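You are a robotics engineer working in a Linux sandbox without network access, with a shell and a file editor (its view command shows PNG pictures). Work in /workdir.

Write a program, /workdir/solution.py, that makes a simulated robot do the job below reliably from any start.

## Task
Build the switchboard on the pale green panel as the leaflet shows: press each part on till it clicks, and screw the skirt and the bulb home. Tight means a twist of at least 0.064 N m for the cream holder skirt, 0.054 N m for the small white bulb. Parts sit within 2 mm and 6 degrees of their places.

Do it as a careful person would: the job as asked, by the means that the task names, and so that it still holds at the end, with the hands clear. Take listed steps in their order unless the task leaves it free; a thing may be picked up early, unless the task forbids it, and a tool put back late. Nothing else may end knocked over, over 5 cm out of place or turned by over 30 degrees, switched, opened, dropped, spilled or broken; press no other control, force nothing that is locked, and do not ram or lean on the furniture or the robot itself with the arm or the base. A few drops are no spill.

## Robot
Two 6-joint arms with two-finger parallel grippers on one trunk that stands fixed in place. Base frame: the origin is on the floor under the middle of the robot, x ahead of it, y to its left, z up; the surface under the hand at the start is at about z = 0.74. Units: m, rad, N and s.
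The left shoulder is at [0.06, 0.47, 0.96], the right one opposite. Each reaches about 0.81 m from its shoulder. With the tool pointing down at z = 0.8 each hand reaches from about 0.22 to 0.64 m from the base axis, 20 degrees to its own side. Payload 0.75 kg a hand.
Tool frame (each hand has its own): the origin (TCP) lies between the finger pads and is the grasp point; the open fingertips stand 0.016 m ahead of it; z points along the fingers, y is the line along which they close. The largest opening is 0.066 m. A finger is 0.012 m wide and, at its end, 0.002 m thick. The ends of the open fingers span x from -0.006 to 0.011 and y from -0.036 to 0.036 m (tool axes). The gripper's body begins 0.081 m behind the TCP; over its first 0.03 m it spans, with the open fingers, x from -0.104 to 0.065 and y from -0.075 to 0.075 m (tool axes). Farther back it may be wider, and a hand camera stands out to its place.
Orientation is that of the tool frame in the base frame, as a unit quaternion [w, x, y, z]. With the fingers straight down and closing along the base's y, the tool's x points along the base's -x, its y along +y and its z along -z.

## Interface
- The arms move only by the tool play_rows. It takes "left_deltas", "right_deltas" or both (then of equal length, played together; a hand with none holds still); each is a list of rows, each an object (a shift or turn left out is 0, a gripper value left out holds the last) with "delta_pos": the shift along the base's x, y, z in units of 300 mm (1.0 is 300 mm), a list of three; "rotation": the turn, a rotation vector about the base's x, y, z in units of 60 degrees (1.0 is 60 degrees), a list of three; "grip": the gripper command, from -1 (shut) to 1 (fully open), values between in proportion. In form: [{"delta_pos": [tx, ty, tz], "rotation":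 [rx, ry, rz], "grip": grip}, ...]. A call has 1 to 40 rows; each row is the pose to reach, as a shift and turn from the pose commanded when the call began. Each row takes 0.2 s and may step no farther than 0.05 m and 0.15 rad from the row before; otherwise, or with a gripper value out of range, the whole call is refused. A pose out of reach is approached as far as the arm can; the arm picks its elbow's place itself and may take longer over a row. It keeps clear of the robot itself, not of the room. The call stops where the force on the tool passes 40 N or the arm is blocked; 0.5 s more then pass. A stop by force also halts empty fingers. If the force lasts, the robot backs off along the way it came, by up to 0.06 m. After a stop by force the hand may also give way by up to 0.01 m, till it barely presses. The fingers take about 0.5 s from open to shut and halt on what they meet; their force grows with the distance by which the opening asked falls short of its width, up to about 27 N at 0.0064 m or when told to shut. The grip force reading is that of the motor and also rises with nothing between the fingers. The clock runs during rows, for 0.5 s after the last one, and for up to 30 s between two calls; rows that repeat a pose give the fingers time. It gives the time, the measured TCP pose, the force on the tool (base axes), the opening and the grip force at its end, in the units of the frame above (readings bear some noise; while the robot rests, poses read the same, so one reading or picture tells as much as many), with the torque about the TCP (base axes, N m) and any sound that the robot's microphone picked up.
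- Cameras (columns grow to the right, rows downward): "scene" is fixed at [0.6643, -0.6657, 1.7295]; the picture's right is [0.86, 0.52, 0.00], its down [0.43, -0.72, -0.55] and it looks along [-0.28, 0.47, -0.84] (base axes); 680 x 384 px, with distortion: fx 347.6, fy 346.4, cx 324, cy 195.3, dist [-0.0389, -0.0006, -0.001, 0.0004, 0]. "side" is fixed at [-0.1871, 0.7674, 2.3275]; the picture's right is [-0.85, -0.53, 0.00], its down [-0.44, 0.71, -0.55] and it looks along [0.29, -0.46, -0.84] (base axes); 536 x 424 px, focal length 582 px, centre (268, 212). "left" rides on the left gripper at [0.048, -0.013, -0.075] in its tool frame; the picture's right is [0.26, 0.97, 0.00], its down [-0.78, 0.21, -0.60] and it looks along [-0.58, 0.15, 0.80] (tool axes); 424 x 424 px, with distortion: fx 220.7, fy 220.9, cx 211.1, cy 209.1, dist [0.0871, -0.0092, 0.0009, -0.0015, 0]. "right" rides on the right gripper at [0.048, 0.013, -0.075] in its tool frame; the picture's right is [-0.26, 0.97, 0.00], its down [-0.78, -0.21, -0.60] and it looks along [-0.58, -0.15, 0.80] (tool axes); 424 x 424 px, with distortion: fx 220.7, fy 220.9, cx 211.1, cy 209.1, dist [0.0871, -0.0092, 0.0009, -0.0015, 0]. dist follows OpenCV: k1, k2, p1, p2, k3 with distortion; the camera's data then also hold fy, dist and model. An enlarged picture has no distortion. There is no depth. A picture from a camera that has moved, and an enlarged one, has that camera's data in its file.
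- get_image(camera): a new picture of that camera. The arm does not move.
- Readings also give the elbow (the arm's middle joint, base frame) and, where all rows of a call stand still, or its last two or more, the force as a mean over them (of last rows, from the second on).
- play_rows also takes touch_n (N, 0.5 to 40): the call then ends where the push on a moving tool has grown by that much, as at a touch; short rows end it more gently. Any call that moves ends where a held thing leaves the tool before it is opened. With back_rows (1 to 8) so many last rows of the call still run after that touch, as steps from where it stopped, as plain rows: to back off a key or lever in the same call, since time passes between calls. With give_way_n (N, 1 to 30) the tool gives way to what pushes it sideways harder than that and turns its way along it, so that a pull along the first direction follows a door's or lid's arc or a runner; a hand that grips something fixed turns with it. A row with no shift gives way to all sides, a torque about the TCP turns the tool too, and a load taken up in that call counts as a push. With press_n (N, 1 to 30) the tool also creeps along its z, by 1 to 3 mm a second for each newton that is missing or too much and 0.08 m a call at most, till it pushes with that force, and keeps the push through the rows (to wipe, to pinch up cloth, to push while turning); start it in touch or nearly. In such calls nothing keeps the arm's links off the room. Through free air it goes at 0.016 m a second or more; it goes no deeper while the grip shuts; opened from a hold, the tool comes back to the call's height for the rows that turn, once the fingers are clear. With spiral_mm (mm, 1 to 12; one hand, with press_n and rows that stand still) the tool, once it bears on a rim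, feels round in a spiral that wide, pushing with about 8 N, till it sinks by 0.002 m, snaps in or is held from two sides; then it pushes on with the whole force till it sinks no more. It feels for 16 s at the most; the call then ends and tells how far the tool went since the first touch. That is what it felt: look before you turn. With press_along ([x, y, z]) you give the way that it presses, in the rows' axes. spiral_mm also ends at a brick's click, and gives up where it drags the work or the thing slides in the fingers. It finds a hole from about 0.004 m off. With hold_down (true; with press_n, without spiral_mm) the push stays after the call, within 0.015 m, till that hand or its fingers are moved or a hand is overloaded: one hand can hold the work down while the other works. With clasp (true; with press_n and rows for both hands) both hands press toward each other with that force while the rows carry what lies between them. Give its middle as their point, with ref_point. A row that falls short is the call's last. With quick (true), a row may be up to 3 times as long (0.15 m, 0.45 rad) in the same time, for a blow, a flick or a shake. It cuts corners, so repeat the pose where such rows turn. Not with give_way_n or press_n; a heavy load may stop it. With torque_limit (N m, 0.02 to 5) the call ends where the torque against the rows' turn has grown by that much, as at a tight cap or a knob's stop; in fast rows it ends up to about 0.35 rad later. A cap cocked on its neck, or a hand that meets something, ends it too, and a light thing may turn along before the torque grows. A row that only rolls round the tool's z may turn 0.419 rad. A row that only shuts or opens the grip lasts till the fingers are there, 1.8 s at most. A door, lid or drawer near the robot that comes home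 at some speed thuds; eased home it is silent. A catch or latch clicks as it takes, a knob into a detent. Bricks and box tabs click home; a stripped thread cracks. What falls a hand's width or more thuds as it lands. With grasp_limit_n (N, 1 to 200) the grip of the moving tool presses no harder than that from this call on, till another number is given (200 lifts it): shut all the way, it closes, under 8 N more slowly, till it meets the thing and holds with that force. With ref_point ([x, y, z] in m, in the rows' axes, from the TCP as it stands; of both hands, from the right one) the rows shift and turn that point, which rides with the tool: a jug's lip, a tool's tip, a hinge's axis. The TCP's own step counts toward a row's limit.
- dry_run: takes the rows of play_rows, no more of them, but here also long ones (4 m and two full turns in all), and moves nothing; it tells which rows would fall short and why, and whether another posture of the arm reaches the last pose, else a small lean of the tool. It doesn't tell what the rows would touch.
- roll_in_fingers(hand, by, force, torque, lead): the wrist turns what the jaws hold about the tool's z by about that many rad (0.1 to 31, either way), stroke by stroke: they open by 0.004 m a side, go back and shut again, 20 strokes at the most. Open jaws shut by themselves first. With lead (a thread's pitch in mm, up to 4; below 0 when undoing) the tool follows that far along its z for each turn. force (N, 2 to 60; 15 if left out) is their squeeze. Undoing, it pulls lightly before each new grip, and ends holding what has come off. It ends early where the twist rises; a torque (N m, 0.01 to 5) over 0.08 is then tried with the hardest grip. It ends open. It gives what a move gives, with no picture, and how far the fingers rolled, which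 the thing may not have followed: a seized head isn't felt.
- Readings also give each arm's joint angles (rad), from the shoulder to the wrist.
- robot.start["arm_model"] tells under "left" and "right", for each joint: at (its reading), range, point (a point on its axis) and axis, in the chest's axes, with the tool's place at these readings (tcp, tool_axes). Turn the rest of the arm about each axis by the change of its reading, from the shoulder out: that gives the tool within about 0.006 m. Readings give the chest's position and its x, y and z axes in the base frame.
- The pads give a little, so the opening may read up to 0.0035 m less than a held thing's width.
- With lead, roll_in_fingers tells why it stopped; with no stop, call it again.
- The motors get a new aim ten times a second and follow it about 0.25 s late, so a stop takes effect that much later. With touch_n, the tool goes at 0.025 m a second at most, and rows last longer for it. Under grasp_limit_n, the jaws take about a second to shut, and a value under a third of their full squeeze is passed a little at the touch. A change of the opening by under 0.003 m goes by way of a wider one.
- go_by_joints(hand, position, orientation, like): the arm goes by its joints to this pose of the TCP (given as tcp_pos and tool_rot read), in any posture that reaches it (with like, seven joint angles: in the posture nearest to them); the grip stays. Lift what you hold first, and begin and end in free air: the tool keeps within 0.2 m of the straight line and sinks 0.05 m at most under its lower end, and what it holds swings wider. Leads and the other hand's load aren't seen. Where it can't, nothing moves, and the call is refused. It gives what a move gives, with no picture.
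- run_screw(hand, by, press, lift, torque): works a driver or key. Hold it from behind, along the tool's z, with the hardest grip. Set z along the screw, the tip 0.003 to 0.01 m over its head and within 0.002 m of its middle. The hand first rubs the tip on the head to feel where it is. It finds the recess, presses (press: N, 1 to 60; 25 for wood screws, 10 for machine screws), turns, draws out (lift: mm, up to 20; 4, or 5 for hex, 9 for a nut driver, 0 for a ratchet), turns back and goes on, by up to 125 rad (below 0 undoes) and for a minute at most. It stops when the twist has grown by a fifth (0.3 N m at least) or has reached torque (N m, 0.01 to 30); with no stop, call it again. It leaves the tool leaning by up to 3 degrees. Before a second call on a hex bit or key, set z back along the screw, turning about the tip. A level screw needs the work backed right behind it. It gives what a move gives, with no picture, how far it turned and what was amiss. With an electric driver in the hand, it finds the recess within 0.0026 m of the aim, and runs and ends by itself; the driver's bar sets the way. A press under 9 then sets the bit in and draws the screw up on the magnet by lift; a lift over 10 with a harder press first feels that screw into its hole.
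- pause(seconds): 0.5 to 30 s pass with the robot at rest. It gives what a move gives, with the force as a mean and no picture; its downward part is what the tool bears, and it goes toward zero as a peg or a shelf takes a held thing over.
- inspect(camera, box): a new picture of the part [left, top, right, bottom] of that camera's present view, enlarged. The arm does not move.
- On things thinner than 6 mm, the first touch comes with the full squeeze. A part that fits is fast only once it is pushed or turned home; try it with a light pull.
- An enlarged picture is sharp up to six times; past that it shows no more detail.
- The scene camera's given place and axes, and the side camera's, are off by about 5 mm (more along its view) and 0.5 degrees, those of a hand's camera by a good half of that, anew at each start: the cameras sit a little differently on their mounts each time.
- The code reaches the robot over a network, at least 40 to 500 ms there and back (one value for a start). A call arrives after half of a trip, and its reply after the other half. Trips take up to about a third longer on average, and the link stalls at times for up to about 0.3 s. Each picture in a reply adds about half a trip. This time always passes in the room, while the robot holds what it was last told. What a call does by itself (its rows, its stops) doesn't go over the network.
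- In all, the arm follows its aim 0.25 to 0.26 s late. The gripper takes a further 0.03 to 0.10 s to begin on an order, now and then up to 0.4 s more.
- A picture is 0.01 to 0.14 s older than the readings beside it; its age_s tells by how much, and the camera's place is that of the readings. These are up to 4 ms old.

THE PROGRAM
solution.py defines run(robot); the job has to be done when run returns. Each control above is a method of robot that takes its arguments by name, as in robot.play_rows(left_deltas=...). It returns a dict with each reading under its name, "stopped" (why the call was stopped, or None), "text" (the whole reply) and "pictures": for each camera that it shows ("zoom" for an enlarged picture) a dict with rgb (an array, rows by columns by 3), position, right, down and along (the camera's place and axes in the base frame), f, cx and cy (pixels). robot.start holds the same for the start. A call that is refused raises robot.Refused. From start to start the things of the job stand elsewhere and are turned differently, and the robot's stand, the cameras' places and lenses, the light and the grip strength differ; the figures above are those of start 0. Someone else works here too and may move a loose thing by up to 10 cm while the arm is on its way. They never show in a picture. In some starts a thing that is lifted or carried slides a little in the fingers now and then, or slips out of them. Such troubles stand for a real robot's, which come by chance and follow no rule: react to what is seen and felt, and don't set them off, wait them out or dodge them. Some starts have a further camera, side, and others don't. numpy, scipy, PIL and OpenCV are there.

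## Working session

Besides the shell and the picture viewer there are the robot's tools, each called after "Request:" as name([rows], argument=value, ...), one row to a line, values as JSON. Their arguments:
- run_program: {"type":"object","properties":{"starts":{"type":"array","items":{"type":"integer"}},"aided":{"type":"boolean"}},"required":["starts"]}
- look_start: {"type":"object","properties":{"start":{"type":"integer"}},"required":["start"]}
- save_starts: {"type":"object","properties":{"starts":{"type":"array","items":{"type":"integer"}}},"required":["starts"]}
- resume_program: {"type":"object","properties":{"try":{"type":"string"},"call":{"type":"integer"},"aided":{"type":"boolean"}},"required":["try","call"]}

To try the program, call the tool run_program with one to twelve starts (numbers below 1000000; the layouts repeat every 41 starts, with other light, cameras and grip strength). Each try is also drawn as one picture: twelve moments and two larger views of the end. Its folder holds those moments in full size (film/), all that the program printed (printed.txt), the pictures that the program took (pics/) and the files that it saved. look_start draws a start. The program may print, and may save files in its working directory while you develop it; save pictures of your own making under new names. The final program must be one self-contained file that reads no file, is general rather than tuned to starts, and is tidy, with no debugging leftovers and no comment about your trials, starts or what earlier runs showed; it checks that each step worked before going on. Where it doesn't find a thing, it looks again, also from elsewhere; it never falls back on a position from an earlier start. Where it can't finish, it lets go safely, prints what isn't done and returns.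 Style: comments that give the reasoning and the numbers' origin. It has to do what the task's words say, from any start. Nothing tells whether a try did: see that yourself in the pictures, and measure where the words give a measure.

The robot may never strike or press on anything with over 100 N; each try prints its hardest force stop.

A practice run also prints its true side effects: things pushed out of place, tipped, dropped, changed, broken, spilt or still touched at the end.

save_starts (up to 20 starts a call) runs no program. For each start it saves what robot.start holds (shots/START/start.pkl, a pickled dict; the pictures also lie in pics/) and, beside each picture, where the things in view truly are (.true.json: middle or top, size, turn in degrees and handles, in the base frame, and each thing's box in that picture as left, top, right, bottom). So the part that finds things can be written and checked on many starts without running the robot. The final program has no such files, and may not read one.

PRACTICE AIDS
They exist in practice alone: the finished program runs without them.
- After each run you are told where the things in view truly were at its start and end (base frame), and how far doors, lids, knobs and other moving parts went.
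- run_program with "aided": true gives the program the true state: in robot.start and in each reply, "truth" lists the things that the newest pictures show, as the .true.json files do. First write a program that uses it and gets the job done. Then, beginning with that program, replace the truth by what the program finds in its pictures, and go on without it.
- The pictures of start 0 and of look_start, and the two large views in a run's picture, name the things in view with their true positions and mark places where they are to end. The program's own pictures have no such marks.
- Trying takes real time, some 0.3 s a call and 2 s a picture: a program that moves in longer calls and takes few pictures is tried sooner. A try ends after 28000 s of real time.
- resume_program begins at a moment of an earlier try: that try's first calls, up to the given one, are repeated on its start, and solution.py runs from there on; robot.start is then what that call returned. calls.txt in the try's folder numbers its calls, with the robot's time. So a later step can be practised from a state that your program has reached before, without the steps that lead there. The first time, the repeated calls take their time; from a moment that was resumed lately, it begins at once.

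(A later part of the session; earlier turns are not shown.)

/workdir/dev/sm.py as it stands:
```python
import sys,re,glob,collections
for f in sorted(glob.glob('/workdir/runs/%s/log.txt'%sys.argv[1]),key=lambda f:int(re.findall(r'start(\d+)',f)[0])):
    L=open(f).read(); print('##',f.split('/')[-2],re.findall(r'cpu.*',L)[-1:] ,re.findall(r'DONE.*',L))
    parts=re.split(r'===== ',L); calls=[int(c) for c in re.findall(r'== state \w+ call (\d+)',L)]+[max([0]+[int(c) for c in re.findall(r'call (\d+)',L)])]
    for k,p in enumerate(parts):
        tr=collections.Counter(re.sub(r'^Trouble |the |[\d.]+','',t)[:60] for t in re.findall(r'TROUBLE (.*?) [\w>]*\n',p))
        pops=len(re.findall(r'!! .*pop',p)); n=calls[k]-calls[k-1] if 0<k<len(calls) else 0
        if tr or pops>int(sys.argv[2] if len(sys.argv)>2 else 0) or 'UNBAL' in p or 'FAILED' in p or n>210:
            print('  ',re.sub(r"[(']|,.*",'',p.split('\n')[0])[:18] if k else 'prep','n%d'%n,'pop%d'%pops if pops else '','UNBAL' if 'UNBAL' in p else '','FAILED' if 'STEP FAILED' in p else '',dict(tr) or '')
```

Request:
run_program(starts=[40,286,327,213,214,215,216,217,218,219,220,221])

```text
start 40: the program ran to its end; ended at 2192 s after 1101 calls; force stops 0; side effects: none; picture: runs/035_start40/film.png
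truly, at the start (base frame, m): black circuit breaker middle [0.64, -0.078, 0.757], turned -12.0 degrees; white fuse base middle [0.363, 0.417, 0.749], turned 18.0 degrees; white fuse carrier middle [0.297, 0.298, 0.758], turned -86.0 degrees; brown fuse base middle [0.651, 0.236, 0.749], turned -117.0 degrees; brown fuse carrier middle [0.376, 0.138, 0.762], turned -63.0 degrees; cream light switch middle [0.293, 0.237, 0.752], turned -3.0 degrees; cream light switch middle [0.397, 0.369, 0.752], turned -49.0 degrees; cream light switch middle [0.621, 0.171, 0.752], turned 8.0 degrees; rubber cable bush middle [0.586, 0.019, 0.757], turned -139.0 degrees; rubber cable bush middle [0.581, 0.342, 0.757], turned -170.0 degrees; pilot lamp body middle [0.493, 0.134, 0.761], turned -94.0 degrees; red lamp lens middle [0.521, 0.308, 0.757], turned -82.0 degrees; grey fan regulator middle [0.447, -0.256, 0.766], turned -38.0 degrees; black regulator knob middle [0.6, -0.151, 0.757], turned -68.0 degrees; outlet contact base middle [0.48, -0.541, 0.75], turned -149.0 degrees; white outlet cover middle [0.32, -0.516, 0.751], turned 14.0 degrees
truly, at the end (base frame, m): black circuit breaker middle [0.487, 0.026, 0.785], turned 90.0 degrees; white fuse base middle [0.487, -0.022, 0.773], turned -90.0 degrees; white fuse carrier middle [0.487, -0.022, 0.785], turned -90.0 degrees; brown fuse base middle [0.487, -0.066, 0.773], turned -90.0 degrees; brown fuse carrier middle [0.487, -0.066, 0.784], turned 90.0 degrees; cream light switch middle [0.409, -0.008, 0.775], turned 90.0 degrees; cream light switch middle [0.409, -0.046, 0.775], turned -90.0 degrees; cream light switch middle [0.409, 0.03, 0.775], turned -90.0 degrees; rubber cable bush middle [0.364, 0.011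, 0.772], turned -111.0 degrees; rubber cable bush middle [0.364, -0.029, 0.772], turned 138.0 degrees; pilot lamp body middle [0.494, -0.101, 0.776], turned -63.0 degrees; red lamp lens middle [0.494, -0.101, 0.789], turned -135.0 degrees; grey fan regulator middle [0.403, -0.099, 0.78], turned 91.0 degrees; black regulator knob middle [0.403, -0.099, 0.795], turned 101.0 degrees; outlet contact base middle [0.403, -0.168, 0.773], turned 90.0 degrees; white outlet cover middle [0.403, -0.168, 0.782], turned -90.0 degrees
DONE [] {}

start 286: the program ran to its end; ended at 1808 s after 1008 calls; force stops 0; side effects: none; picture: runs/035_start286/film.png
truly, at the start (base frame, m): black circuit breaker middle [0.64, -0.078, 0.757], turned -12.0 degrees; white fuse base middle [0.363, 0.417, 0.749], turned 18.0 degrees; white fuse carrier middle [0.297, 0.298, 0.758], turned -86.0 degrees; brown fuse base middle [0.651, 0.236, 0.749], turned -117.0 degrees; brown fuse carrier middle [0.376, 0.138, 0.762], turned -63.0 degrees; cream light switch middle [0.293, 0.237, 0.752], turned -3.0 degrees; cream light switch middle [0.397, 0.369, 0.752], turned -49.0 degrees; cream light switch middle [0.621, 0.171, 0.752], turned 8.0 degrees; rubber cable bush middle [0.586, 0.019, 0.757], turned -139.0 degrees; rubber cable bush middle [0.581, 0.342, 0.757], turned -170.0 degrees; pilot lamp body middle [0.493, 0.134, 0.761], turned -94.0 degrees; red lamp lens middle [0.521, 0.308, 0.757], turned -82.0 degrees; grey fan regulator middle [0.447, -0.256, 0.766], turned -38.0 degrees; black regulator knob middle [0.6, -0.151, 0.757], turned -68.0 degrees; outlet contact base middle [0.48, -0.541, 0.75], turned -149.0 degrees; white outlet cover middle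 [0.32, -0.516, 0.751], turned 14.0 degrees
truly, at the end (base frame, m): black circuit breaker middle [0.487, 0.024, 0.785], turned 91.0 degrees; white fuse base middle [0.487, -0.024, 0.773], turned 90.0 degrees; white fuse carrier middle [0.486, -0.024, 0.785], turned 90.0 degrees; brown fuse base middle [0.487, -0.068, 0.773], turned -90.0 degrees; brown fuse carrier middle [0.486, -0.068, 0.784], turned 90.0 degrees; cream light switch middle [0.409, -0.01, 0.775], turned 90.0 degrees; cream light switch middle [0.409, -0.048, 0.775], turned -90.0 degrees; cream light switch middle [0.409, 0.028, 0.775], turned -90.0 degrees; rubber cable bush middle [0.364, 0.009, 0.772], turned -111.0 degrees; rubber cable bush middle [0.364, -0.031, 0.772], turned 148.0 degrees; pilot lamp body middle [0.494, -0.103, 0.776], turned 147.0 degrees; red lamp lens middle [0.494, -0.103, 0.789], turned 14.0 degrees; grey fan regulator middle [0.403, -0.101, 0.78], turned -90.0 degrees; black regulator knob middle [0.403, -0.101, 0.795], turned -56.0 degrees; outlet contact base middle [0.403, -0.17, 0.773], turned 90.0 degrees; white outlet cover middle [0.403, -0.17, 0.782], turned 90.0 degrees
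DONE [] {}

start 327: the program ran to its end; ended at 2234 s after 1174 calls; force stops 0; side effects: none; picture: runs/035_start327/film.png
truly, at the start (base frame, m): black circuit breaker middle [0.64, -0.078, 0.757], turned -12.0 degrees; white fuse base middle [0.363, 0.417, 0.749], turned 18.0 degrees; white fuse carrier middle [0.297, 0.298, 0.758], turned -86.0 degrees; brown fuse base middle [0.651, 0.237, 0.749], turned -117.0 degrees; brown fuse carrier middle [0.376, 0.138, 0.762], turned -62.0 degrees; cream light switch middle [0.292, 0.237, 0.752], turned -3.0 degrees; cream light switch middle [0.397, 0.369, 0.752], turned -49.0 degrees; cream light switch middle [0.621, 0.172, 0.752], turned 8.0 degrees; rubber cable bush middle [0.586, 0.019, 0.757], turned -139.0 degrees; rubber cable bush middle [0.581, 0.342, 0.757], turned -170.0 degrees; pilot lamp body middle [0.493, 0.134, 0.761], turned -94.0 degrees; red lamp lens middle [0.521, 0.308, 0.757], turned -82.0 degrees; grey fan regulator middle [0.447, -0.256, 0.766], turned -38.0 degrees; black regulator knob middle [0.6, -0.151, 0.757], turned -68.0 degrees; outlet contact base middle [0.481, -0.541, 0.75], turned -149.0 degrees; white outlet cover middle [0.32, -0.516, 0.751], turned 14.0 degrees
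truly, at the end (base frame, m): black circuit breaker middle [0.488, 0.024, 0.785], turned 90.0 degrees; white fuse base middle [0.487, -0.024, 0.773], turned 90.0 degrees; white fuse carrier middle [0.487, -0.024, 0.784], turned 90.0 degrees; brown fuse base middle [0.487, -0.068, 0.773], turned -90.0 degrees; brown fuse carrier middle [0.487, -0.068, 0.784], turned -90.0 degrees; cream light switch middle [0.41, 0.028, 0.775], turned -90.0 degrees; cream light switch middle [0.409, -0.048, 0.775], turned -90.0 degrees; cream light switch middle [0.409, -0.01, 0.775], turned -90.0 degrees; rubber cable bush middle [0.364, 0.009, 0.772], turned 177.0 degrees; rubber cable bush middle [0.364, -0.031, 0.772], turned 115.0 degrees; pilot lamp body middle [0.494, -0.103, 0.776], turned -6.0 degrees; red lamp lens middle [0.494, -0.103, 0.789], turned -137.0 degrees; grey fan regulator middle [0.403, -0.101, 0.78], turned -180.0 degrees; black regulator knob middle [0.403, -0.101, 0.795], turned -61.0 degrees; outlet contact base middle [0.403, -0.17, 0.773], turned -90.0 degrees; white outlet cover middle [0.403, -0.17, 0.782], turned -90.0 degrees
DONE [] {}

start 213: the program ran to its end; ended at 1983 s after 1055 calls; force stops 0; side effects: none; picture: runs/035_start213/film.png
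truly, at the start (base frame, m): black circuit breaker middle [0.467, 0.372, 0.77], turned -26.0 degrees; white fuse base middle [0.665, 0.373, 0.756], turned -108.0 degrees; white fuse carrier middle [0.345, 0.439, 0.753], turned 135.0 degrees; brown fuse base middle [0.56, 0.393, 0.758], turned -60.0 degrees; brown fuse carrier middle [0.571, 0.314, 0.762], turned -164.0 degrees; cream light switch middle [0.389, 0.179, 0.761], turned -13.0 degrees; cream light switch middle [0.635, 0.263, 0.761], turned -101.0 degrees; cream light switch middle [0.444, 0.245, 0.761], turned -65.0 degrees; rubber cable bush middle [0.366, 0.116, 0.757], turned -170.0 degrees; rubber cable bush middle [0.443, 0.437, 0.748], turned -172.0 degrees; pilot lamp body middle [0.668, 0.161, 0.752], turned -59.0 degrees; red lamp lens middle [0.351, 0.264, 0.748], turned -11.0 degrees; grey fan regulator middle [0.647, -0.191, 0.766], turned -15.0 degrees; black regulator knob middle [0.347, -0.176, 0.748], turned 155.0 degrees; outlet contact base middle [0.569, -0.209, 0.759], turned 44.0 degrees; white outlet cover middle [0.545, -0.409, 0.755], turned 178.0 degrees
truly, at the end (base frame, m): black circuit breaker middle [0.537, 0.075, 0.785], turned 90.0 degrees; white fuse base middle [0.537, 0.027, 0.773], turned -90.0 degrees; white fuse carrier middle [0.536, 0.027, 0.784], turned -90.0 degrees; brown fuse base middle [0.537, -0.017, 0.773], turned 90.0 degrees; brown fuse carrier middle [0.536, -0.017, 0.784], turned -90.0 degrees; cream light switch middle [0.459, 0.079, 0.775], turned -90.0 degrees; cream light switch middle [0.459, 0.041, 0.775], turned -90.0 degrees; cream light switch middle [0.459, 0.003, 0.775], turned 90.0 degrees; rubber cable bush middle [0.414, 0.06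, 0.772], turned 115.0 degrees; rubber cable bush middle [0.414, 0.02, 0.772], turned -35.0 degrees; pilot lamp body middle [0.544, -0.052, 0.776], turned -23.0 degrees; red lamp lens middle [0.544, -0.052, 0.789], turned 42.0 degrees; grey fan regulator middle [0.453, -0.05, 0.78], turned 90.0 degrees; black regulator knob middle [0.453, -0.05, 0.795], turned 17.0 degrees; outlet contact base middle [0.453, -0.119, 0.773], turned -90.0 degrees; white outlet cover middle [0.453, -0.119, 0.782], turned 90.0 degrees
DONE [] {}

start 214: the program ran to its end; ended at 2385 s after 1212 calls; force stops 3, the hardest at 40 N; side effects: none; picture: runs/035_start214/film.png
truly, at the start (base frame, m): black circuit breaker middle [0.722, 0.238, 0.761], turned -16.0 degrees; white fuse base middle [0.489, 0.349, 0.758], turned -88.0 degrees; white fuse carrier middle [0.392, 0.451, 0.753], turned -108.0 degrees; brown fuse base middle [0.598, 0.032, 0.758], turned 148.0 degrees; brown fuse carrier middle [0.361, 0.167, 0.762], turned 160.0 degrees; cream light switch middle [0.523, 0.446, 0.752], turned 81.0 degrees; cream light switch middle [0.674, 0.315, 0.752], turned -92.0 degrees; cream light switch middle [0.323, 0.293, 0.761], turned -15.0 degrees; rubber cable bush middle [0.51, 0.315, 0.757], turned 89.0 degrees; rubber cable bush middle [0.308, 0.402, 0.746], turned -138.0 degrees; pilot lamp body middle [0.442, 0.191, 0.761], turned 81.0 degrees; red lamp lens middle [0.557, 0.361, 0.757], turned -54.0 degrees; grey fan regulator middle [0.297, -0.239, 0.762], turned -1.0 degrees; black regulator knob middle [0.403, -0.206, 0.757], turned 98.0 degrees; outlet contact base middle [0.486, -0.214, 0.759], turned 28.0 degrees; white outlet cover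 middle [0.598, -0.161, 0.755], turned -43.0 degrees
truly, at the end (base frame, m): black circuit breaker middle [0.488, 0.064, 0.786], turned -91.0 degrees; white fuse base middle [0.488, 0.016, 0.775], turned 90.0 degrees; white fuse carrier middle [0.487, 0.016, 0.787], turned 90.0 degrees; brown fuse base middle [0.488, -0.028, 0.777], turned -90.0 degrees; brown fuse carrier middle [0.487, -0.028, 0.789], turned -90.0 degrees; cream light switch middle [0.41, -0.008, 0.779], turned -89.0 degrees; cream light switch middle [0.41, 0.03, 0.777], turned -90.0 degrees; cream light switch middle [0.41, 0.068, 0.776], turned 90.0 degrees; rubber cable bush middle [0.365, 0.049, 0.773], turned -164.0 degrees; rubber cable bush middle [0.365, 0.009, 0.775], turned 76.0 degrees; pilot lamp body middle [0.495, -0.063, 0.781], turned 170.0 degrees; red lamp lens middle [0.495, -0.063, 0.794], turned -17.0 degrees; grey fan regulator middle [0.404, -0.061, 0.786], turned -90.0 degrees; black regulator knob middle [0.404, -0.061, 0.801], turned -145.0 degrees; outlet contact base middle [0.403, -0.13, 0.781], turned -90.0 degrees; white outlet cover middle [0.403, -0.13, 0.79], turned 91.0 degrees
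DONE [16] {}

start 215: the program ran to its end; ended at 2155 s after 1075 calls; force stops 0; side effects: none; picture: runs/035_start215/film.png
truly, at the start (base frame, m): black circuit breaker middle [0.625, 0.087, 0.765], turned -2.0 degrees; white fuse base middle [0.317, 0.196, 0.758], turned 66.0 degrees; white fuse carrier middle [0.532, 0.099, 0.762], turned 27.0 degrees; brown fuse base middle [0.581, 0.016, 0.758], turned -64.0 degrees; brown fuse carrier middle [0.567, 0.174, 0.762], turned -156.0 degrees; cream light switch middle [0.297, 0.044, 0.757], turned -102.0 degrees; cream light switch middle [0.298, 0.311, 0.757], turned -115.0 degrees; cream light switch middle [0.474, 0.365, 0.752], turned -82.0 degrees; rubber cable bush middle [0.3, 0.107, 0.746], turned 94.0 degrees; rubber cable bush middle [0.565, 0.308, 0.757], turned -131.0 degrees; pilot lamp body middle [0.714, 0.272, 0.752], turned -102.0 degrees; red lamp lens middle [0.308, 0.393, 0.748], turned 114.0 degrees; grey fan regulator middle [0.61, -0.162, 0.765], turned 61.0 degrees; black regulator knob middle [0.336, -0.382, 0.757], turned -166.0 degrees; outlet contact base middle [0.333, -0.476, 0.759], turned -35.0 degrees; white outlet cover middle [0.48, -0.359, 0.755], turned -115.0 degrees
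truly, at the end (base frame, m): black circuit breaker middle [0.489, 0.026, 0.785], turned -90.0 degrees; white fuse base middle [0.489, -0.022, 0.773], turned -90.0 degrees; white fuse carrier middle [0.489, -0.022, 0.784], turned 90.0 degrees; brown fuse base middle [0.489, -0.066, 0.773], turned -90.0 degrees; brown fuse carrier middle [0.489, -0.066, 0.784], turned -89.0 degrees; cream light switch middle [0.411, 0.03, 0.775], turned 90.0 degrees; cream light switch middle [0.411, -0.008, 0.775], turned 90.0 degrees; cream light switch middle [0.411, -0.046, 0.775], turned 90.0 degrees; rubber cable bush middle [0.366, 0.011, 0.772], turned -148.0 degrees; rubber cable bush middle [0.366, -0.029, 0.772], turned 150.0 degrees; pilot lamp body middle [0.496, -0.101, 0.776], turned 159.0 degrees; red lamp lens middle [0.496, -0.101, 0.789], turned -92.0 degrees; grey fan regulator middle [0.405, -0.099, 0.78], turned -90.0 degrees; black regulator knob middle [0.405, -0.099, 0.795], turned -150.0 degrees; outlet contact base middle [0.405, -0.168, 0.773], turned -90.0 degrees; white outlet cover middle [0.405, -0.168, 0.782], turned 90.0 degrees
DONE [] {}

start 216: the program ran to its end; ended at 2103 s after 1058 calls; force stops 0; side effects: none; picture: runs/035_start216/film.png
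truly, at the start (base frame, m): black circuit breaker middle [0.33, 0.047, 0.77], turned 121.0 degrees; white fuse base middle [0.397, 0.261, 0.758], turned 162.0 degrees; white fuse carrier middle [0.305, 0.159, 0.753], turned -179.0 degrees; brown fuse base middle [0.596, 0.002, 0.758], turned 0.0 degrees; brown fuse carrier middle [0.578, 0.276, 0.762], turned 122.0 degrees; cream light switch middle [0.287, 0.361, 0.752], turned 105.0 degrees; cream light switch middle [0.493, 0.319, 0.752], turned 81.0 degrees; cream light switch middle [0.416, 0.355, 0.752], turned -41.0 degrees; rubber cable bush middle [0.531, 0.214, 0.757], turned 135.0 degrees; rubber cable bush middle [0.627, 0.093, 0.748], turned -145.0 degrees; pilot lamp body middle [0.624, 0.185, 0.752], turned -73.0 degrees; red lamp lens middle [0.336, 0.292, 0.757], turned 31.0 degrees; grey fan regulator middle [0.338, -0.349, 0.766], turned 169.0 degrees; black regulator knob middle [0.581, -0.243, 0.757], turned -120.0 degrees; outlet contact base middle [0.318, -0.618, 0.75], turned -64.0 degrees; white outlet cover middle [0.597, -0.382, 0.755], turned -68.0 degrees
truly, at the end (base frame, m): black circuit breaker middle [0.489, -0.024, 0.785], turned 90.0 degrees; white fuse base middle [0.489, -0.072, 0.773], turned 90.0 degrees; white fuse carrier middle [0.489, -0.072, 0.785], turned 90.0 degrees; brown fuse base middle [0.489, -0.116, 0.773], turned 90.0 degrees; brown fuse carrier middle [0.49, -0.116, 0.784], turned 90.0 degrees; cream light switch middle [0.411, -0.02, 0.775], turned -90.0 degrees; cream light switch middle [0.411, -0.096, 0.775], turned 90.0 degrees; cream light switch middle [0.411, -0.058, 0.775], turned 90.0 degrees; rubber cable bush middle [0.366, -0.079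, 0.772], turned 124.0 degrees; rubber cable bush middle [0.366, -0.039, 0.772], turned 136.0 degrees; pilot lamp body middle [0.496, -0.151, 0.776], turned -11.0 degrees; red lamp lens middle [0.496, -0.151, 0.789], turned 24.0 degrees; grey fan regulator middle [0.405, -0.149, 0.78], turned 0.0 degrees; black regulator knob middle [0.405, -0.149, 0.795], turned -101.0 degrees; outlet contact base middle [0.405, -0.218, 0.773], turned -90.0 degrees; white outlet cover middle [0.405, -0.218, 0.782], turned -90.0 degrees
DONE [] {}

start 217: the program ran to its end; ended at 1644 s after 925 calls; force stops 0; side effects: none; picture: runs/035_start217/film.png
truly, at the start (base frame, m): black circuit breaker middle [0.359, 0.265, 0.77], turned -49.0 degrees; white fuse base middle [0.425, 0.444, 0.749], turned 120.0 degrees; white fuse carrier middle [0.287, 0.177, 0.753], turned -177.0 degrees; brown fuse base middle [0.337, 0.46, 0.749], turned -169.0 degrees; brown fuse carrier middle [0.541, 0.176, 0.762], turned -61.0 degrees; cream light switch middle [0.69, 0.303, 0.752], turned -172.0 degrees; cream light switch middle [0.621, 0.266, 0.757], turned -123.0 degrees; cream light switch middle [0.344, 0.329, 0.761], turned 83.0 degrees; rubber cable bush middle [0.283, 0.111, 0.748], turned 159.0 degrees; rubber cable bush middle [0.476, 0.202, 0.757], turned 40.0 degrees; pilot lamp body middle [0.632, 0.443, 0.752], turned 107.0 degrees; red lamp lens middle [0.562, 0.394, 0.757], turned -178.0 degrees; grey fan regulator middle [0.389, -0.286, 0.766], turned -87.0 degrees; black regulator knob middle [0.33, -0.291, 0.757], turned -70.0 degrees; outlet contact base middle [0.438, -0.509, 0.75], turned 82.0 degrees; white outlet cover middle [0.403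, -0.437, 0.755], turned -2.0 degrees
truly, at the end (base frame, m): black circuit breaker middle [0.489, 0.075, 0.785], turned 90.0 degrees; white fuse base middle [0.489, 0.027, 0.773], turned -90.0 degrees; white fuse carrier middle [0.488, 0.026, 0.784], turned 90.0 degrees; brown fuse base middle [0.488, -0.017, 0.773], turned -90.0 degrees; brown fuse carrier middle [0.488, -0.018, 0.784], turned -90.0 degrees; cream light switch middle [0.411, 0.003, 0.775], turned 90.0 degrees; cream light switch middle [0.411, 0.041, 0.775], turned -91.0 degrees; cream light switch middle [0.411, 0.079, 0.775], turned 90.0 degrees; rubber cable bush middle [0.366, 0.02, 0.772], turned 57.0 degrees; rubber cable bush middle [0.366, 0.06, 0.772], turned 133.0 degrees; pilot lamp body middle [0.495, -0.052, 0.776], turned 164.0 degrees; red lamp lens middle [0.495, -0.052, 0.789], turned -48.0 degrees; grey fan regulator middle [0.404, -0.05, 0.78], turned 180.0 degrees; black regulator knob middle [0.404, -0.05, 0.795], turned 76.0 degrees; outlet contact base middle [0.404, -0.119, 0.773], turned -90.0 degrees; white outlet cover middle [0.404, -0.119, 0.782], turned 90.0 degrees
DONE [] {}

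start 218: the program ran to its end; ended at 2630 s after 1178 calls; force stops 2, the hardest at 40 N; side effects: none; picture: runs/035_start218/film.png
truly, at the start (base frame, m): black circuit breaker middle [0.591, -0.182, 0.77], turned 101.0 degrees; white fuse base middle [0.399, 0.25, 0.758], turned 127.0 degrees; white fuse carrier middle [0.634, -0.029, 0.751], turned -153.0 degrees; brown fuse base middle [0.627, 0.093, 0.749], turned 3.0 degrees; brown fuse carrier middle [0.316, 0.255, 0.762], turned -61.0 degrees; cream light switch middle [0.328, 0.071, 0.761], turned 149.0 degrees; cream light switch middle [0.426, 0.367, 0.752], turned -68.0 degrees; cream light switch middle [0.42, 0.091, 0.761], turned -117.0 degrees; rubber cable bush middle [0.272, -0.117, 0.748], turned 38.0 degrees; rubber cable bush middle [0.497, 0.125, 0.757], turned -164.0 degrees; pilot lamp body middle [0.419, 0.313, 0.749], turned 90.0 degrees; red lamp lens middle [0.557, 0.195, 0.757], turned -51.0 degrees; grey fan regulator middle [0.603, -0.249, 0.766], turned 130.0 degrees; black regulator knob middle [0.514, -0.414, 0.757], turned 34.0 degrees; outlet contact base middle [0.582, -0.336, 0.759], turned 34.0 degrees; white outlet cover middle [0.445, -0.397, 0.755], turned -35.0 degrees
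truly, at the end (base frame, m): black circuit breaker middle [0.489, -0.025, 0.785], turned 91.0 degrees; white fuse base middle [0.489, -0.073, 0.773], turned -90.0 degrees; white fuse carrier middle [0.489, -0.073, 0.784], turned 90.0 degrees; brown fuse base middle [0.489, -0.11, 0.778], turned 90.0 degrees; brown fuse carrier middle [0.489, -0.102, 0.786], turned 90.0 degrees; cream light switch middle [0.411, -0.021, 0.775], turned 90.0 degrees; cream light switch middle [0.411, -0.097, 0.775], turned 90.0 degrees; cream light switch middle [0.411, -0.059, 0.775], turned 90.0 degrees; rubber cable bush middle [0.366, -0.04, 0.772], turned 137.0 degrees; rubber cable bush middle [0.366, -0.08, 0.772], turned 176.0 degrees; pilot lamp body middle [0.496, -0.152, 0.776], turned 178.0 degrees; red lamp lens middle [0.543, -0.084, 0.758], turned 118.0 degrees; grey fan regulator middle [0.405, -0.15, 0.78], turned -90.0 degrees; black regulator knob middle [0.405, -0.15, 0.795], turned 12.0 degrees; outlet contact base middle [0.405, -0.219, 0.773], turned -90.0 degrees; white outlet cover middle [0.405, -0.219, 0.782], turned -90.0 degrees
DONE [13] {}

start 219: the program ran to its end; ended at 1758 s after 948 calls; force stops 0; side effects: none; picture: runs/035_start219/film.png
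truly, at the start (base frame, m): black circuit breaker middle [0.601, 0.217, 0.77], turned -90.0 degrees; white fuse base middle [0.496, 0.49, 0.749], turned -95.0 degrees; white fuse carrier middle [0.652, 0.3, 0.762], turned -83.0 degrees; brown fuse base middle [0.401, 0.412, 0.758], turned 155.0 degrees; brown fuse carrier middle [0.547, 0.387, 0.762], turned 162.0 degrees; cream light switch middle [0.497, 0.209, 0.761], turned 13.0 degrees; cream light switch middle [0.575, 0.313, 0.761], turned 49.0 degrees; cream light switch middle [0.464, 0.405, 0.761], turned 171.0 degrees; rubber cable bush middle [0.346, 0.351, 0.748], turned -36.0 degrees; rubber cable bush middle [0.611, 0.069, 0.757], turned -47.0 degrees; pilot lamp body middle [0.367, 0.179, 0.761], turned 29.0 degrees; red lamp lens middle [0.418, 0.478, 0.748], turned 89.0 degrees; grey fan regulator middle [0.498, -0.287, 0.766], turned 148.0 degrees; black regulator knob middle [0.318, -0.189, 0.748], turned -177.0 degrees; outlet contact base middle [0.354, -0.428, 0.75], turned 30.0 degrees; white outlet cover middle [0.666, -0.27, 0.752], turned -161.0 degrees
truly, at the end (base frame, m): black circuit breaker middle [0.537, 0.125, 0.785], turned -90.0 degrees; white fuse base middle [0.537, 0.077, 0.773], turned 90.0 degrees; white fuse carrier middle [0.537, 0.077, 0.784], turned -90.0 degrees; brown fuse base middle [0.537, 0.033, 0.773], turned -90.0 degrees; brown fuse carrier middle [0.537, 0.033, 0.785], turned -90.0 degrees; cream light switch middle [0.459, 0.129, 0.775], turned -90.0 degrees; cream light switch middle [0.459, 0.091, 0.775], turned -90.0 degrees; cream light switch middle [0.459, 0.053, 0.775], turned -90.0 degrees; rubber cable bush middle [0.414, 0.07, 0.772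], turned -94.0 degrees; rubber cable bush middle [0.414, 0.11, 0.772], turned -17.0 degrees; pilot lamp body middle [0.544, -0.002, 0.776], turned -136.0 degrees; red lamp lens middle [0.544, -0.002, 0.789], turned -115.0 degrees; grey fan regulator middle [0.453, 0.0, 0.78], turned 0.0 degrees; black regulator knob middle [0.453, 0.0, 0.795], turned -40.0 degrees; outlet contact base middle [0.453, -0.069, 0.773], turned -90.0 degrees; white outlet cover middle [0.453, -0.069, 0.782], turned -90.0 degrees
DONE [] {}

start 220: the program ran to its end; ended at 2253 s after 1129 calls; force stops 0; side effects: none; picture: runs/035_start220/film.png
truly, at the start (base frame, m): black circuit breaker middle [0.484, 0.303, 0.77], turned 119.0 degrees; white fuse base middle [0.711, 0.28, 0.749], turned -111.0 degrees; white fuse carrier middle [0.648, 0.047, 0.762], turned -82.0 degrees; brown fuse base middle [0.378, 0.336, 0.758], turned 55.0 degrees; brown fuse carrier middle [0.592, 0.38, 0.751], turned 59.0 degrees; cream light switch middle [0.551, 0.406, 0.752], turned 98.0 degrees; cream light switch middle [0.546, 0.121, 0.761], turned 110.0 degrees; cream light switch middle [0.414, 0.137, 0.761], turned -103.0 degrees; rubber cable bush middle [0.63, 0.22, 0.757], turned -71.0 degrees; rubber cable bush middle [0.614, 0.006, 0.757], turned -156.0 degrees; pilot lamp body middle [0.466, 0.38, 0.752], turned 62.0 degrees; red lamp lens middle [0.626, 0.187, 0.757], turned 60.0 degrees; grey fan regulator middle [0.434, -0.249, 0.766], turned -99.0 degrees; black regulator knob middle [0.348, -0.068, 0.752], turned 98.0 degrees; outlet contact base middle [0.44, -0.459, 0.759], turned -69.0 degrees; white outlet cover middle [0.392, -0.319, 0.755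], turned -7.0 degrees
truly, at the end (base frame, m): black circuit breaker middle [0.538, 0.025, 0.785], turned -90.0 degrees; white fuse base middle [0.538, -0.023, 0.773], turned -90.0 degrees; white fuse carrier middle [0.538, -0.023, 0.784], turned 90.0 degrees; brown fuse base middle [0.538, -0.067, 0.773], turned -91.0 degrees; brown fuse carrier middle [0.537, -0.067, 0.784], turned 89.0 degrees; cream light switch middle [0.46, -0.046, 0.775], turned -90.0 degrees; cream light switch middle [0.46, 0.03, 0.775], turned 90.0 degrees; cream light switch middle [0.46, -0.008, 0.775], turned 90.0 degrees; rubber cable bush middle [0.415, -0.029, 0.772], turned -109.0 degrees; rubber cable bush middle [0.415, 0.011, 0.772], turned -29.0 degrees; pilot lamp body middle [0.545, -0.102, 0.776], turned -144.0 degrees; red lamp lens middle [0.545, -0.102, 0.789], turned 151.0 degrees; grey fan regulator middle [0.454, -0.099, 0.78], turned -90.0 degrees; black regulator knob middle [0.454, -0.099, 0.795], turned -153.0 degrees; outlet contact base middle [0.454, -0.168, 0.773], turned 90.0 degrees; white outlet cover middle [0.454, -0.168, 0.782], turned -89.0 degrees
DONE [] {}

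start 221: the program ran to its end; ended at 1802 s after 978 calls; force stops 0; side effects: none; picture: runs/035_start221/film.png
truly, at the start (base frame, m): black circuit breaker middle [0.581, 0.083, 0.77], turned 140.0 degrees; white fuse base middle [0.685, 0.33, 0.749], turned -169.0 degrees; white fuse carrier middle [0.339, 0.287, 0.762], turned 121.0 degrees; brown fuse base middle [0.476, 0.459, 0.749], turned -153.0 degrees; brown fuse carrier middle [0.574, 0.352, 0.762], turned 41.0 degrees; cream light switch middle [0.293, 0.205, 0.752], turned 9.0 degrees; cream light switch middle [0.461, 0.358, 0.761], turned 36.0 degrees; cream light switch middle [0.355, 0.415, 0.757], turned 0.0 degrees; rubber cable bush middle [0.496, 0.184, 0.757], turned 51.0 degrees; rubber cable bush middle [0.564, 0.303, 0.757], turned -83.0 degrees; pilot lamp body middle [0.528, 0.336, 0.761], turned 109.0 degrees; red lamp lens middle [0.386, 0.361, 0.757], turned 44.0 degrees; grey fan regulator middle [0.597, -0.288, 0.766], turned 147.0 degrees; black regulator knob middle [0.306, -0.383, 0.753], turned -5.0 degrees; outlet contact base middle [0.413, -0.47, 0.755], turned 25.0 degrees; white outlet cover middle [0.529, -0.417, 0.755], turned 36.0 degrees
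truly, at the end (base frame, m): black circuit breaker middle [0.487, 0.074, 0.785], turned 90.0 degrees; white fuse base middle [0.487, 0.026, 0.773], turned 90.0 degrees; white fuse carrier middle [0.487, 0.026, 0.785], turned -90.0 degrees; brown fuse base middle [0.487, -0.018, 0.773], turned -90.0 degrees; brown fuse carrier middle [0.487, -0.018, 0.784], turned -90.0 degrees; cream light switch middle [0.409, 0.078, 0.775], turned -90.0 degrees; cream light switch middle [0.409, 0.002, 0.775], turned -90.0 degrees; cream light switch middle [0.409, 0.04, 0.775], turned -90.0 degrees; rubber cable bush middle [0.364, 0.06, 0.772], turned 13.0 degrees; rubber cable bush middle [0.364, 0.02, 0.772], turned -48.0 degrees; pilot lamp body middle [0.494, -0.053, 0.776], turned -108.0 degrees; red lamp lens middle [0.494, -0.053, 0.789], turned 22.0 degrees; grey fan regulator middle [0.403, -0.051, 0.78], turned -90.0 degrees; black regulator knob middle [0.403, -0.051, 0.795], turned -170.0 degrees; outlet contact base middle [0.403, -0.12, 0.773], turned 90.0 degrees; white outlet cover middle [0.403, -0.12, 0.782], turned 89.0 degrees
DONE [] {}
```

```bash
cd /workdir; cat dev/st.py | head -20; python3 dev/sm.py '035_*' | cut -c1-200 | head -60
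```

```text
import sys,re,glob
# usage: st.py RUN STEP REGEX [first last]
L=open('/workdir/runs/%s/log.txt'%sys.argv[1]).read(); p=[p for p in L.split('===== ') if p.startswith(sys.argv[2]+' ')][0]
out=[]
for l in p.split('\n'):
    if re.search(sys.argv[3],l):
        l=re.sub(r' +',' ',l.strip()).replace('[ ','[').replace(' ]',']').replace(' []','').replace("heard: ","").replace("; the commanded pose is now the measured one","").replace('call ','').replace('share ','')
        l=re.sub(r'\[[^\]\']*\]',lambda m:re.sub(r'(\d\.\d)\d+',r'\1',m.group(0)),l) if 'place' not in l else l
        out.append(l[:150])
a,b=(int(sys.argv[4]),int(sys.argv[5])) if len(sys.argv)>4 else (0,60)
print('##',sys.argv[1],sys.argv[2],len(out)); print('\n'.join(out[a:b]))
## 035_start40 ['cpu 298 real 3264 rss 806'] ['DONE [] {}']
   13 lens n67 pop1   
   14 holder n51    {'stopped in row  (right hand): held thing left tool; commande': 1}
   16 skirt n150 pop1   
   18 bulb n143 pop1   
## 035_start213 ['cpu 266 real 3146 rss 698'] ['DONE [] {}']
   5 switch n45    {'switch is not where it was': 1}
   12 knob n51 pop1   
   13 lens n68 pop1   
   17 cover n48 pop1   
   18 bulb n144 pop1   
## 035_start214 ['cpu 633 real 4028 rss 707'] ['DONE [16] {}']
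   0 breaker n88    {'breaker is not in fingers as it should be': 1, 'stopped in row  (left hand): force on tool passed its limit ': 3}
   4 brown carrier n95    {'brown carrier is not to be found': 1}
   9 bush n82    {'bush does not go into its seat': 1}
   16 skirt n361 pop1  FAILED {'skirt does not come home': 1, 'Missing holder is not in its seat as it should be': 10, 'fingers have met something': 1}
   17 cover n38 pop1   
## 035_start215 ['cpu 284 real 3250 rss 711'] ['DONE [] {}']
   16 skirt n129 pop1   
   18 bulb n139 pop1   
## 035_start216 ['cpu 251 real 3246 rss 710'] ['DONE [] {}']
   13 lens n100 pop5   
   17 cover n45 pop1   
   18 bulb n123 pop1   
## 035_start217 ['cpu 216 real 2640 rss 784'] ['DONE [] {}']
   18 bulb n154 pop1   
## 035_start218 ['cpu 735 real 4339 rss 668'] ['DONE [13] {}']
   13 lens n258 pop5  FAILED {'lens has slid in fingers': 1, 'Missing lens is not in its seat as it should be': 2, 'Stuck no grasp takes lens': 10, 'fingers have met something': 1, 'stopped in row  (r
   18 bulb n128 pop1   
## 035_start219 ['cpu 207 real 2745 rss 762'] ['DONE [] {}']
   18 bulb n178 pop1   
## 035_start220 ['cpu 348 real 3464 rss 796'] ['DONE [] {}']
   12 knob n128 pop1   {'knob is not to be found': 1}
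   13 lens n60 pop1   
   17 cover n51 pop1   
   18 bulb n131 pop1   
## 035_start221 ['cpu 218 real 2917 rss 756'] ['DONE [] {}']
   4 brown carrier n43 pop1   
   8 bush n61    {'bush does not go into its seat': 2}
   16 skirt n131 pop2   
   17 cover n48 pop1   
   18 bulb n129 pop1   
## 035_start286 ['cpu 252 real 2888 rss 712'] ['DONE [] {}']
   16 skirt n138 pop1   
   18 bulb n119 pop1   
## 035_start327 ['cpu 346 real 3400 rss 794'] ['DONE [] {}']
   1 white base n71    {'stopped in row  (left hand): held thing left tool; commanded': 1, 'white base is not where it was': 1}
   3 white carrier n95    {'white carrier is not to be found': 1}
   4 brown carrier n61 pop1   
   16 skirt n121 pop1   
   17 cover n51 pop1   
   18 bulb n165 pop1   
```

```bash
cd /workdir && awk '/===== 16/,/===== 17/' runs/035_start214/log.txt | cut -c1-190 | head -90
```

```text
===== 16 ('skirt', 'holder')
    230_see skirt 0 q0.79 (604 -246)
    231_see
  plan right total 0.3  pinch [0.  0.  9.5] lean 8 in part 8 w 44 open 55
    232_lying share 0.82 [ 0.27 -0.06  0.41]
  at [0.49 0.49 0.57] [-5.9 -1.8  4.8]
  shut 43.6
    233_held share 0.70 w 43.6 [ 2.58 -1.17  0.77] [0.02 0.13 0.07]
    234_held share 0.60 w 43.6 [-0.08 -0.08  0.12] [ 0.07 -0.21  0.02]
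    235_panel share 0.56 [-1.07 -2.21  5.49] [-1.02 -0.96 -0.39]
     near [ 0.85  0.02 30.43] [-0.31  0.08 -0.19] [18.3 14.4 -3.6] 43.6 []
    236_held share 0.62 w 43.6 [ 0.02  0.   -0.04] [-0.01  0.08  0.06]
    237_panel share 0.54 [-1.12 -2.08  5.25] [-0.6  -0.79 -0.34]
     step [-0.22 -0.63 25.75] [-0.14 -0.51 -0.03] [-4.7 -3.9  4. ] 43.6 []
     mouth [-0.22 -0.63 25.75] [-0.14 -0.51 -0.03] [-4.7 -3.9  4. ] 43.6 []
     in0 [ 1.    0.32 24.7 ] [ 0.03 -0.21  0.11] [-2.5 -2.1  6.5] 43.6 []
     in0 [ 0.98  0.46 24.61] [-0.07 -0.15  0.12] [-3.6 -3.2  6.8] 43.6 []
     in1 [ 0.99  0.75 24.41] [-0.08 -0.16 -0.04] [-1.4 -2.1  7.8] 43.6 []
     in2 [ 0.56  2.54 21.95] [-0.07  0.1   0.1 ] [-0.5  0.2  6.6] 43.6 []
     in2 [ 0.34  2.53 17.64] [-0.12 -0.    0.1 ] [-1.1  0.8  5.6] 43.6 []
     in2 [ 0.36  2.43 13.13] [-0.11 -0.    0.09] [2.5 3.7 5.2] 43.6 []
     in2 [1.09 2.33 8.23] [-0.11 -0.01  0.08] [3.5 3.4 6.4] 43.6 []
  strokes right cost 3.8 lean 0 angle 120
    238_panel share 0.54 [-1.05 -0.8   4.53] [-1.07 -1.68  0.14]
    239_seated share 0.64 [ 1.08 -0.35  8.39] [-1.62  1.39  0.13]
  at [ 0.06  0.52 -0.57] [-4.  -3.7  4.3]
  !! call 847 secure>screw_home>stroke ['heard: pop']
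   stroke h 8.4 turned 120 dz -0.3 tw 0.01>0.09 w 44.1 sq 9.5 [-3.  -1.6  7.6] push 4 loose 1 
    240_panel share 0.46 [-0.94 -1.53  4.93] [-0.93 -1.41  0.08]
    241_seated share 0.68 [1.06 0.03 8.31] [-1.5   1.14 -0.  ]
   stroke h 8.3 turned 120 dz -2.6 tw 0.02>0.03 w 44.6 sq 8.2 [16.3 13.   7.1] push 4 loose 1 
    242_panel share 0.48 [-1.23 -1.93  4.86] [-0.99 -1.55  0.05]
    243_seated share 0.66 [ 0.98 -0.34  7.61] [-1.53  1.35 -0.02]
  !! call 862 secure>screw_home>stroke ['stopped in row 22 (right hand): the torque grew by the amount asked; the commanded pose is now the measured one']
   stroke h 7.6 turned 105 dz -0.9 tw -0.02>-0.06 w 44.0 sq 9.2 [7.1 5.2 1.4] push 4 loose 1 STOP
    244_panel share 0.45 [-1.18 -2.    4.39] [-0.55 -1.04  0.06]
    245_seated share 0.70 [ 1.1  -0.05  7.68] [-1.75  0.73 -0.08]
   stroke h 7.7 turned 120 dz -1.7 tw -0.01>0.10 w 44.4 sq 8.9 [-5.8 -5.   4.4] push 4 loose 1 
    246_panel share 0.46 [-1.26 -2.46  4.69] [-0.9  -1.65 -0.14]
    247_seated share 0.68 [ 0.99 -0.67  6.45] [-1.53  1.26 -0.01]
   stroke h 6.4 turned 120 dz -2.4 tw -0.01>0.10 w 43.5 sq 8.1 [-1.1 -1.6  5.9] push 4 loose 1 
    248_panel share 0.49 [-1.6  -2.92  4.24] [-0.67 -1.43 -0.15]
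    249_seated share 0.63 [ 0.8  -0.78  4.65] [-1.8   0.68 -0.02]
   stroke h 4.7 turned 120 dz -1.3 tw 0.00>0.06 w 44.5 sq 10.1 [-4.4 -3.4  6.8] push 4 loose 1 
    250_panel share 0.49 [-1.79 -2.87  4.3 ] [-0.76 -1.56 -0.15]
    251_seated share 0.61 [ 0.58 -0.76  3.68] [-2.22  0.84  0.  ]
  !! call 893 secure>screw_home>stroke ['stopped in row 10 (right hand): the torque grew by the amount asked; the commanded pose is now the measured one']
   stroke h 3.7 turned 40 dz -0.7 tw 0.02>-0.06 w 44.1 sq 9.3 [6.3 6.1 0.5] push 4 loose 1 STOP
    252_panel share 0.49 [-1.79 -2.86  4.17] [-0.68 -1.41 -0.05]
    253_seated share 0.63 [ 0.7  -0.9   3.61] [-1.86  0.64  0.14]
   stroke h 3.6 turned 120 dz -1.4 tw -0.02>0.16 w 45.0 sq 9.5 [7.8 6.  9.8] push 4 loose 1 
    254_panel share 0.50 [-1.89 -3.01  4.33] [-0.69 -1.42 -0.08]
    255_seated share 0.62 [ 0.68 -0.83  3.54] [-1.69  0.54 -0.05]
  !! call 909 secure>screw_home>stroke ['stopped in row 11 (right hand): the torque grew by the amount asked; the commanded pose is now the measured one']
   stroke h 3.5 turned 45 dz -0.7 tw -0.04>-0.04 w 44.2 sq 7.4 [5.7 5.4 1. ] push 4 loose 1 STOP
    256_panel share 0.47 [-1.8  -3.11  4.33] [-0.62 -1.38 -0.08]
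    257_seated share 0.60 [ 0.57 -1.14  3.62] [-2.65  0.81 -0.02]
   stroke h 3.6 turned 120 dz -1.2 tw 0.04>0.16 w 44.5 sq 10.2 [6.6 4.1 7.5] push 4 loose 1 
    258_panel share 0.47 [-2.06 -3.18  3.81] [-0.56 -1.29 -0.2 ]
    259_seated share 0.60 [ 0.59 -1.18  3.76] [-2.42  0.59  0.07]
  !! call 927 secure>screw_home>stroke ['stopped in row 3 (right hand): the torque grew by the amount asked; the commanded pose is now the measured one']
   stroke h 3.8 turned 5 dz -0.4 tw -0.06>-0.13 w 44.5 sq 18.6 [5.9 5.7 1.1] push 9 loose 1 STOP
    260_panel share 0.48 [-1.97 -3.32  3.97] [-0.78 -1.54 -0.16]
    261_seated share 0.60 [ 0.43 -1.    3.5 ] [-2.56  0.78 -0.1 ]
   stroke h 3.5 turned 120 dz -2.3 tw 0.04>0.27 w 44.2 sq 19.1 [-4.8 -5.3  8.8] push 9 loose 1 
    262_panel share 0.47 [-1.88 -3.41  3.57] [-0.5  -1.12 -0.1 ]
    263_seated share 0.58 [ 0.69 -1.33  3.82] [-2.52  0.57 -0.06]
   stroke h 3.8 turned 120 dz -1.4 tw 0.00>0.18 w 43.6 sq 19.1 [ 7.7  6.4 12.4] push 9 loose 1 
    264_panel share 0.41 [-2.39 -3.21  3.27] [-0.44 -1.05 -0.32]
    265_seated share 0.59 [ 0.73 -1.31  4.45] [-2.27  0.01  0.  ]
  !! call 949 secure>screw_home>stroke ['stopped in row 4 (right hand): the torque grew by the amount asked; the commanded pose is now the measured one']
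   stroke h 4.4 turned 5 dz -0.0 tw 0.00>-0.05 w 44.1 sq 18.0 [6.1 5.9 0.3] push 9 loose 1 STOP
    266_panel share 0.43 [-2.15 -3.4   3.71] [-0.69 -1.47 -0.22]
    267_seated share 0.58 [ 0.58 -1.22  3.78] [-2.58  0.7   0.05]
  !! call 956 secure>screw_home>stroke ['stopped in row 11 (right hand): the torque grew by the amount asked; the commanded pose is now the measured one']
   stroke h 3.8 turned 45 dz 0.7 tw 0.03>-0.11 w 44.0 sq 18.3 [4.  3.  1.2] push 9 loose 1 STOP
    268_panel share 0.45 [-1.73 -2.97  3.5 ] [-1.02 -0.94  0.14]
    269_seated share 0.61 [ 1.01 -0.95  5.37] [-1.67  0.21 -0.13]
  !! call 963 secure>screw_home>stroke ['stopped in row 3 (right hand): the torque grew by the amount asked; the commanded pose is now the measured one']
   stroke h 5.4 turned 10 dz -1.0 tw 0.06>-0.14 w 44.1 sq 18.6 [5.6 5.  1.5] push 9 loose 1 STOP
    270_panel share 0.40 [-2.07 -3.18  3.48] [-0.64 -1.18  0.04]
    271_seated share 0.60 [ 0.6  -1.01  4.26] [-2.15  0.74  0.15]
  !! call 970 secure>screw_home>stroke ['stopped in row 11 (right hand): the torque grew by the amount asked; the commanded pose is now the measured one']
   stroke h 4.3 turned 45 dz -0.7 tw 0.00>-0.10 w 43.5 sq 24.9 [4.  5.2 0.3] push 14 loose 1 STOP
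    272_panel share 0.44 [-2.16 -3.52  3.72] [-0.64 -1.21 -0.05]
    273_seated share 0.60 [ 0.76 -1.26  4.03] [-2.12  0.37 -0.02]
   stroke h 4.0 turned 120 dz -0.5 tw -0.03>0.24 w 43.3 sq 24.9 [-5.6 -5.1 14.9] push 14 loose 1 
    274_panel share 0.38 [-2.28 -3.36  2.82] [-0.22 -0.97 -0.12]
    275_seated share 0.57 [ 0.82 -1.63  4.93] [-2.82 -0.09 -0.06]
  !! call 986 secure>screw_home>stroke ['stopped in row 5 (right hand): the torque grew by the amount asked; the commanded pose is now the measured one']
```

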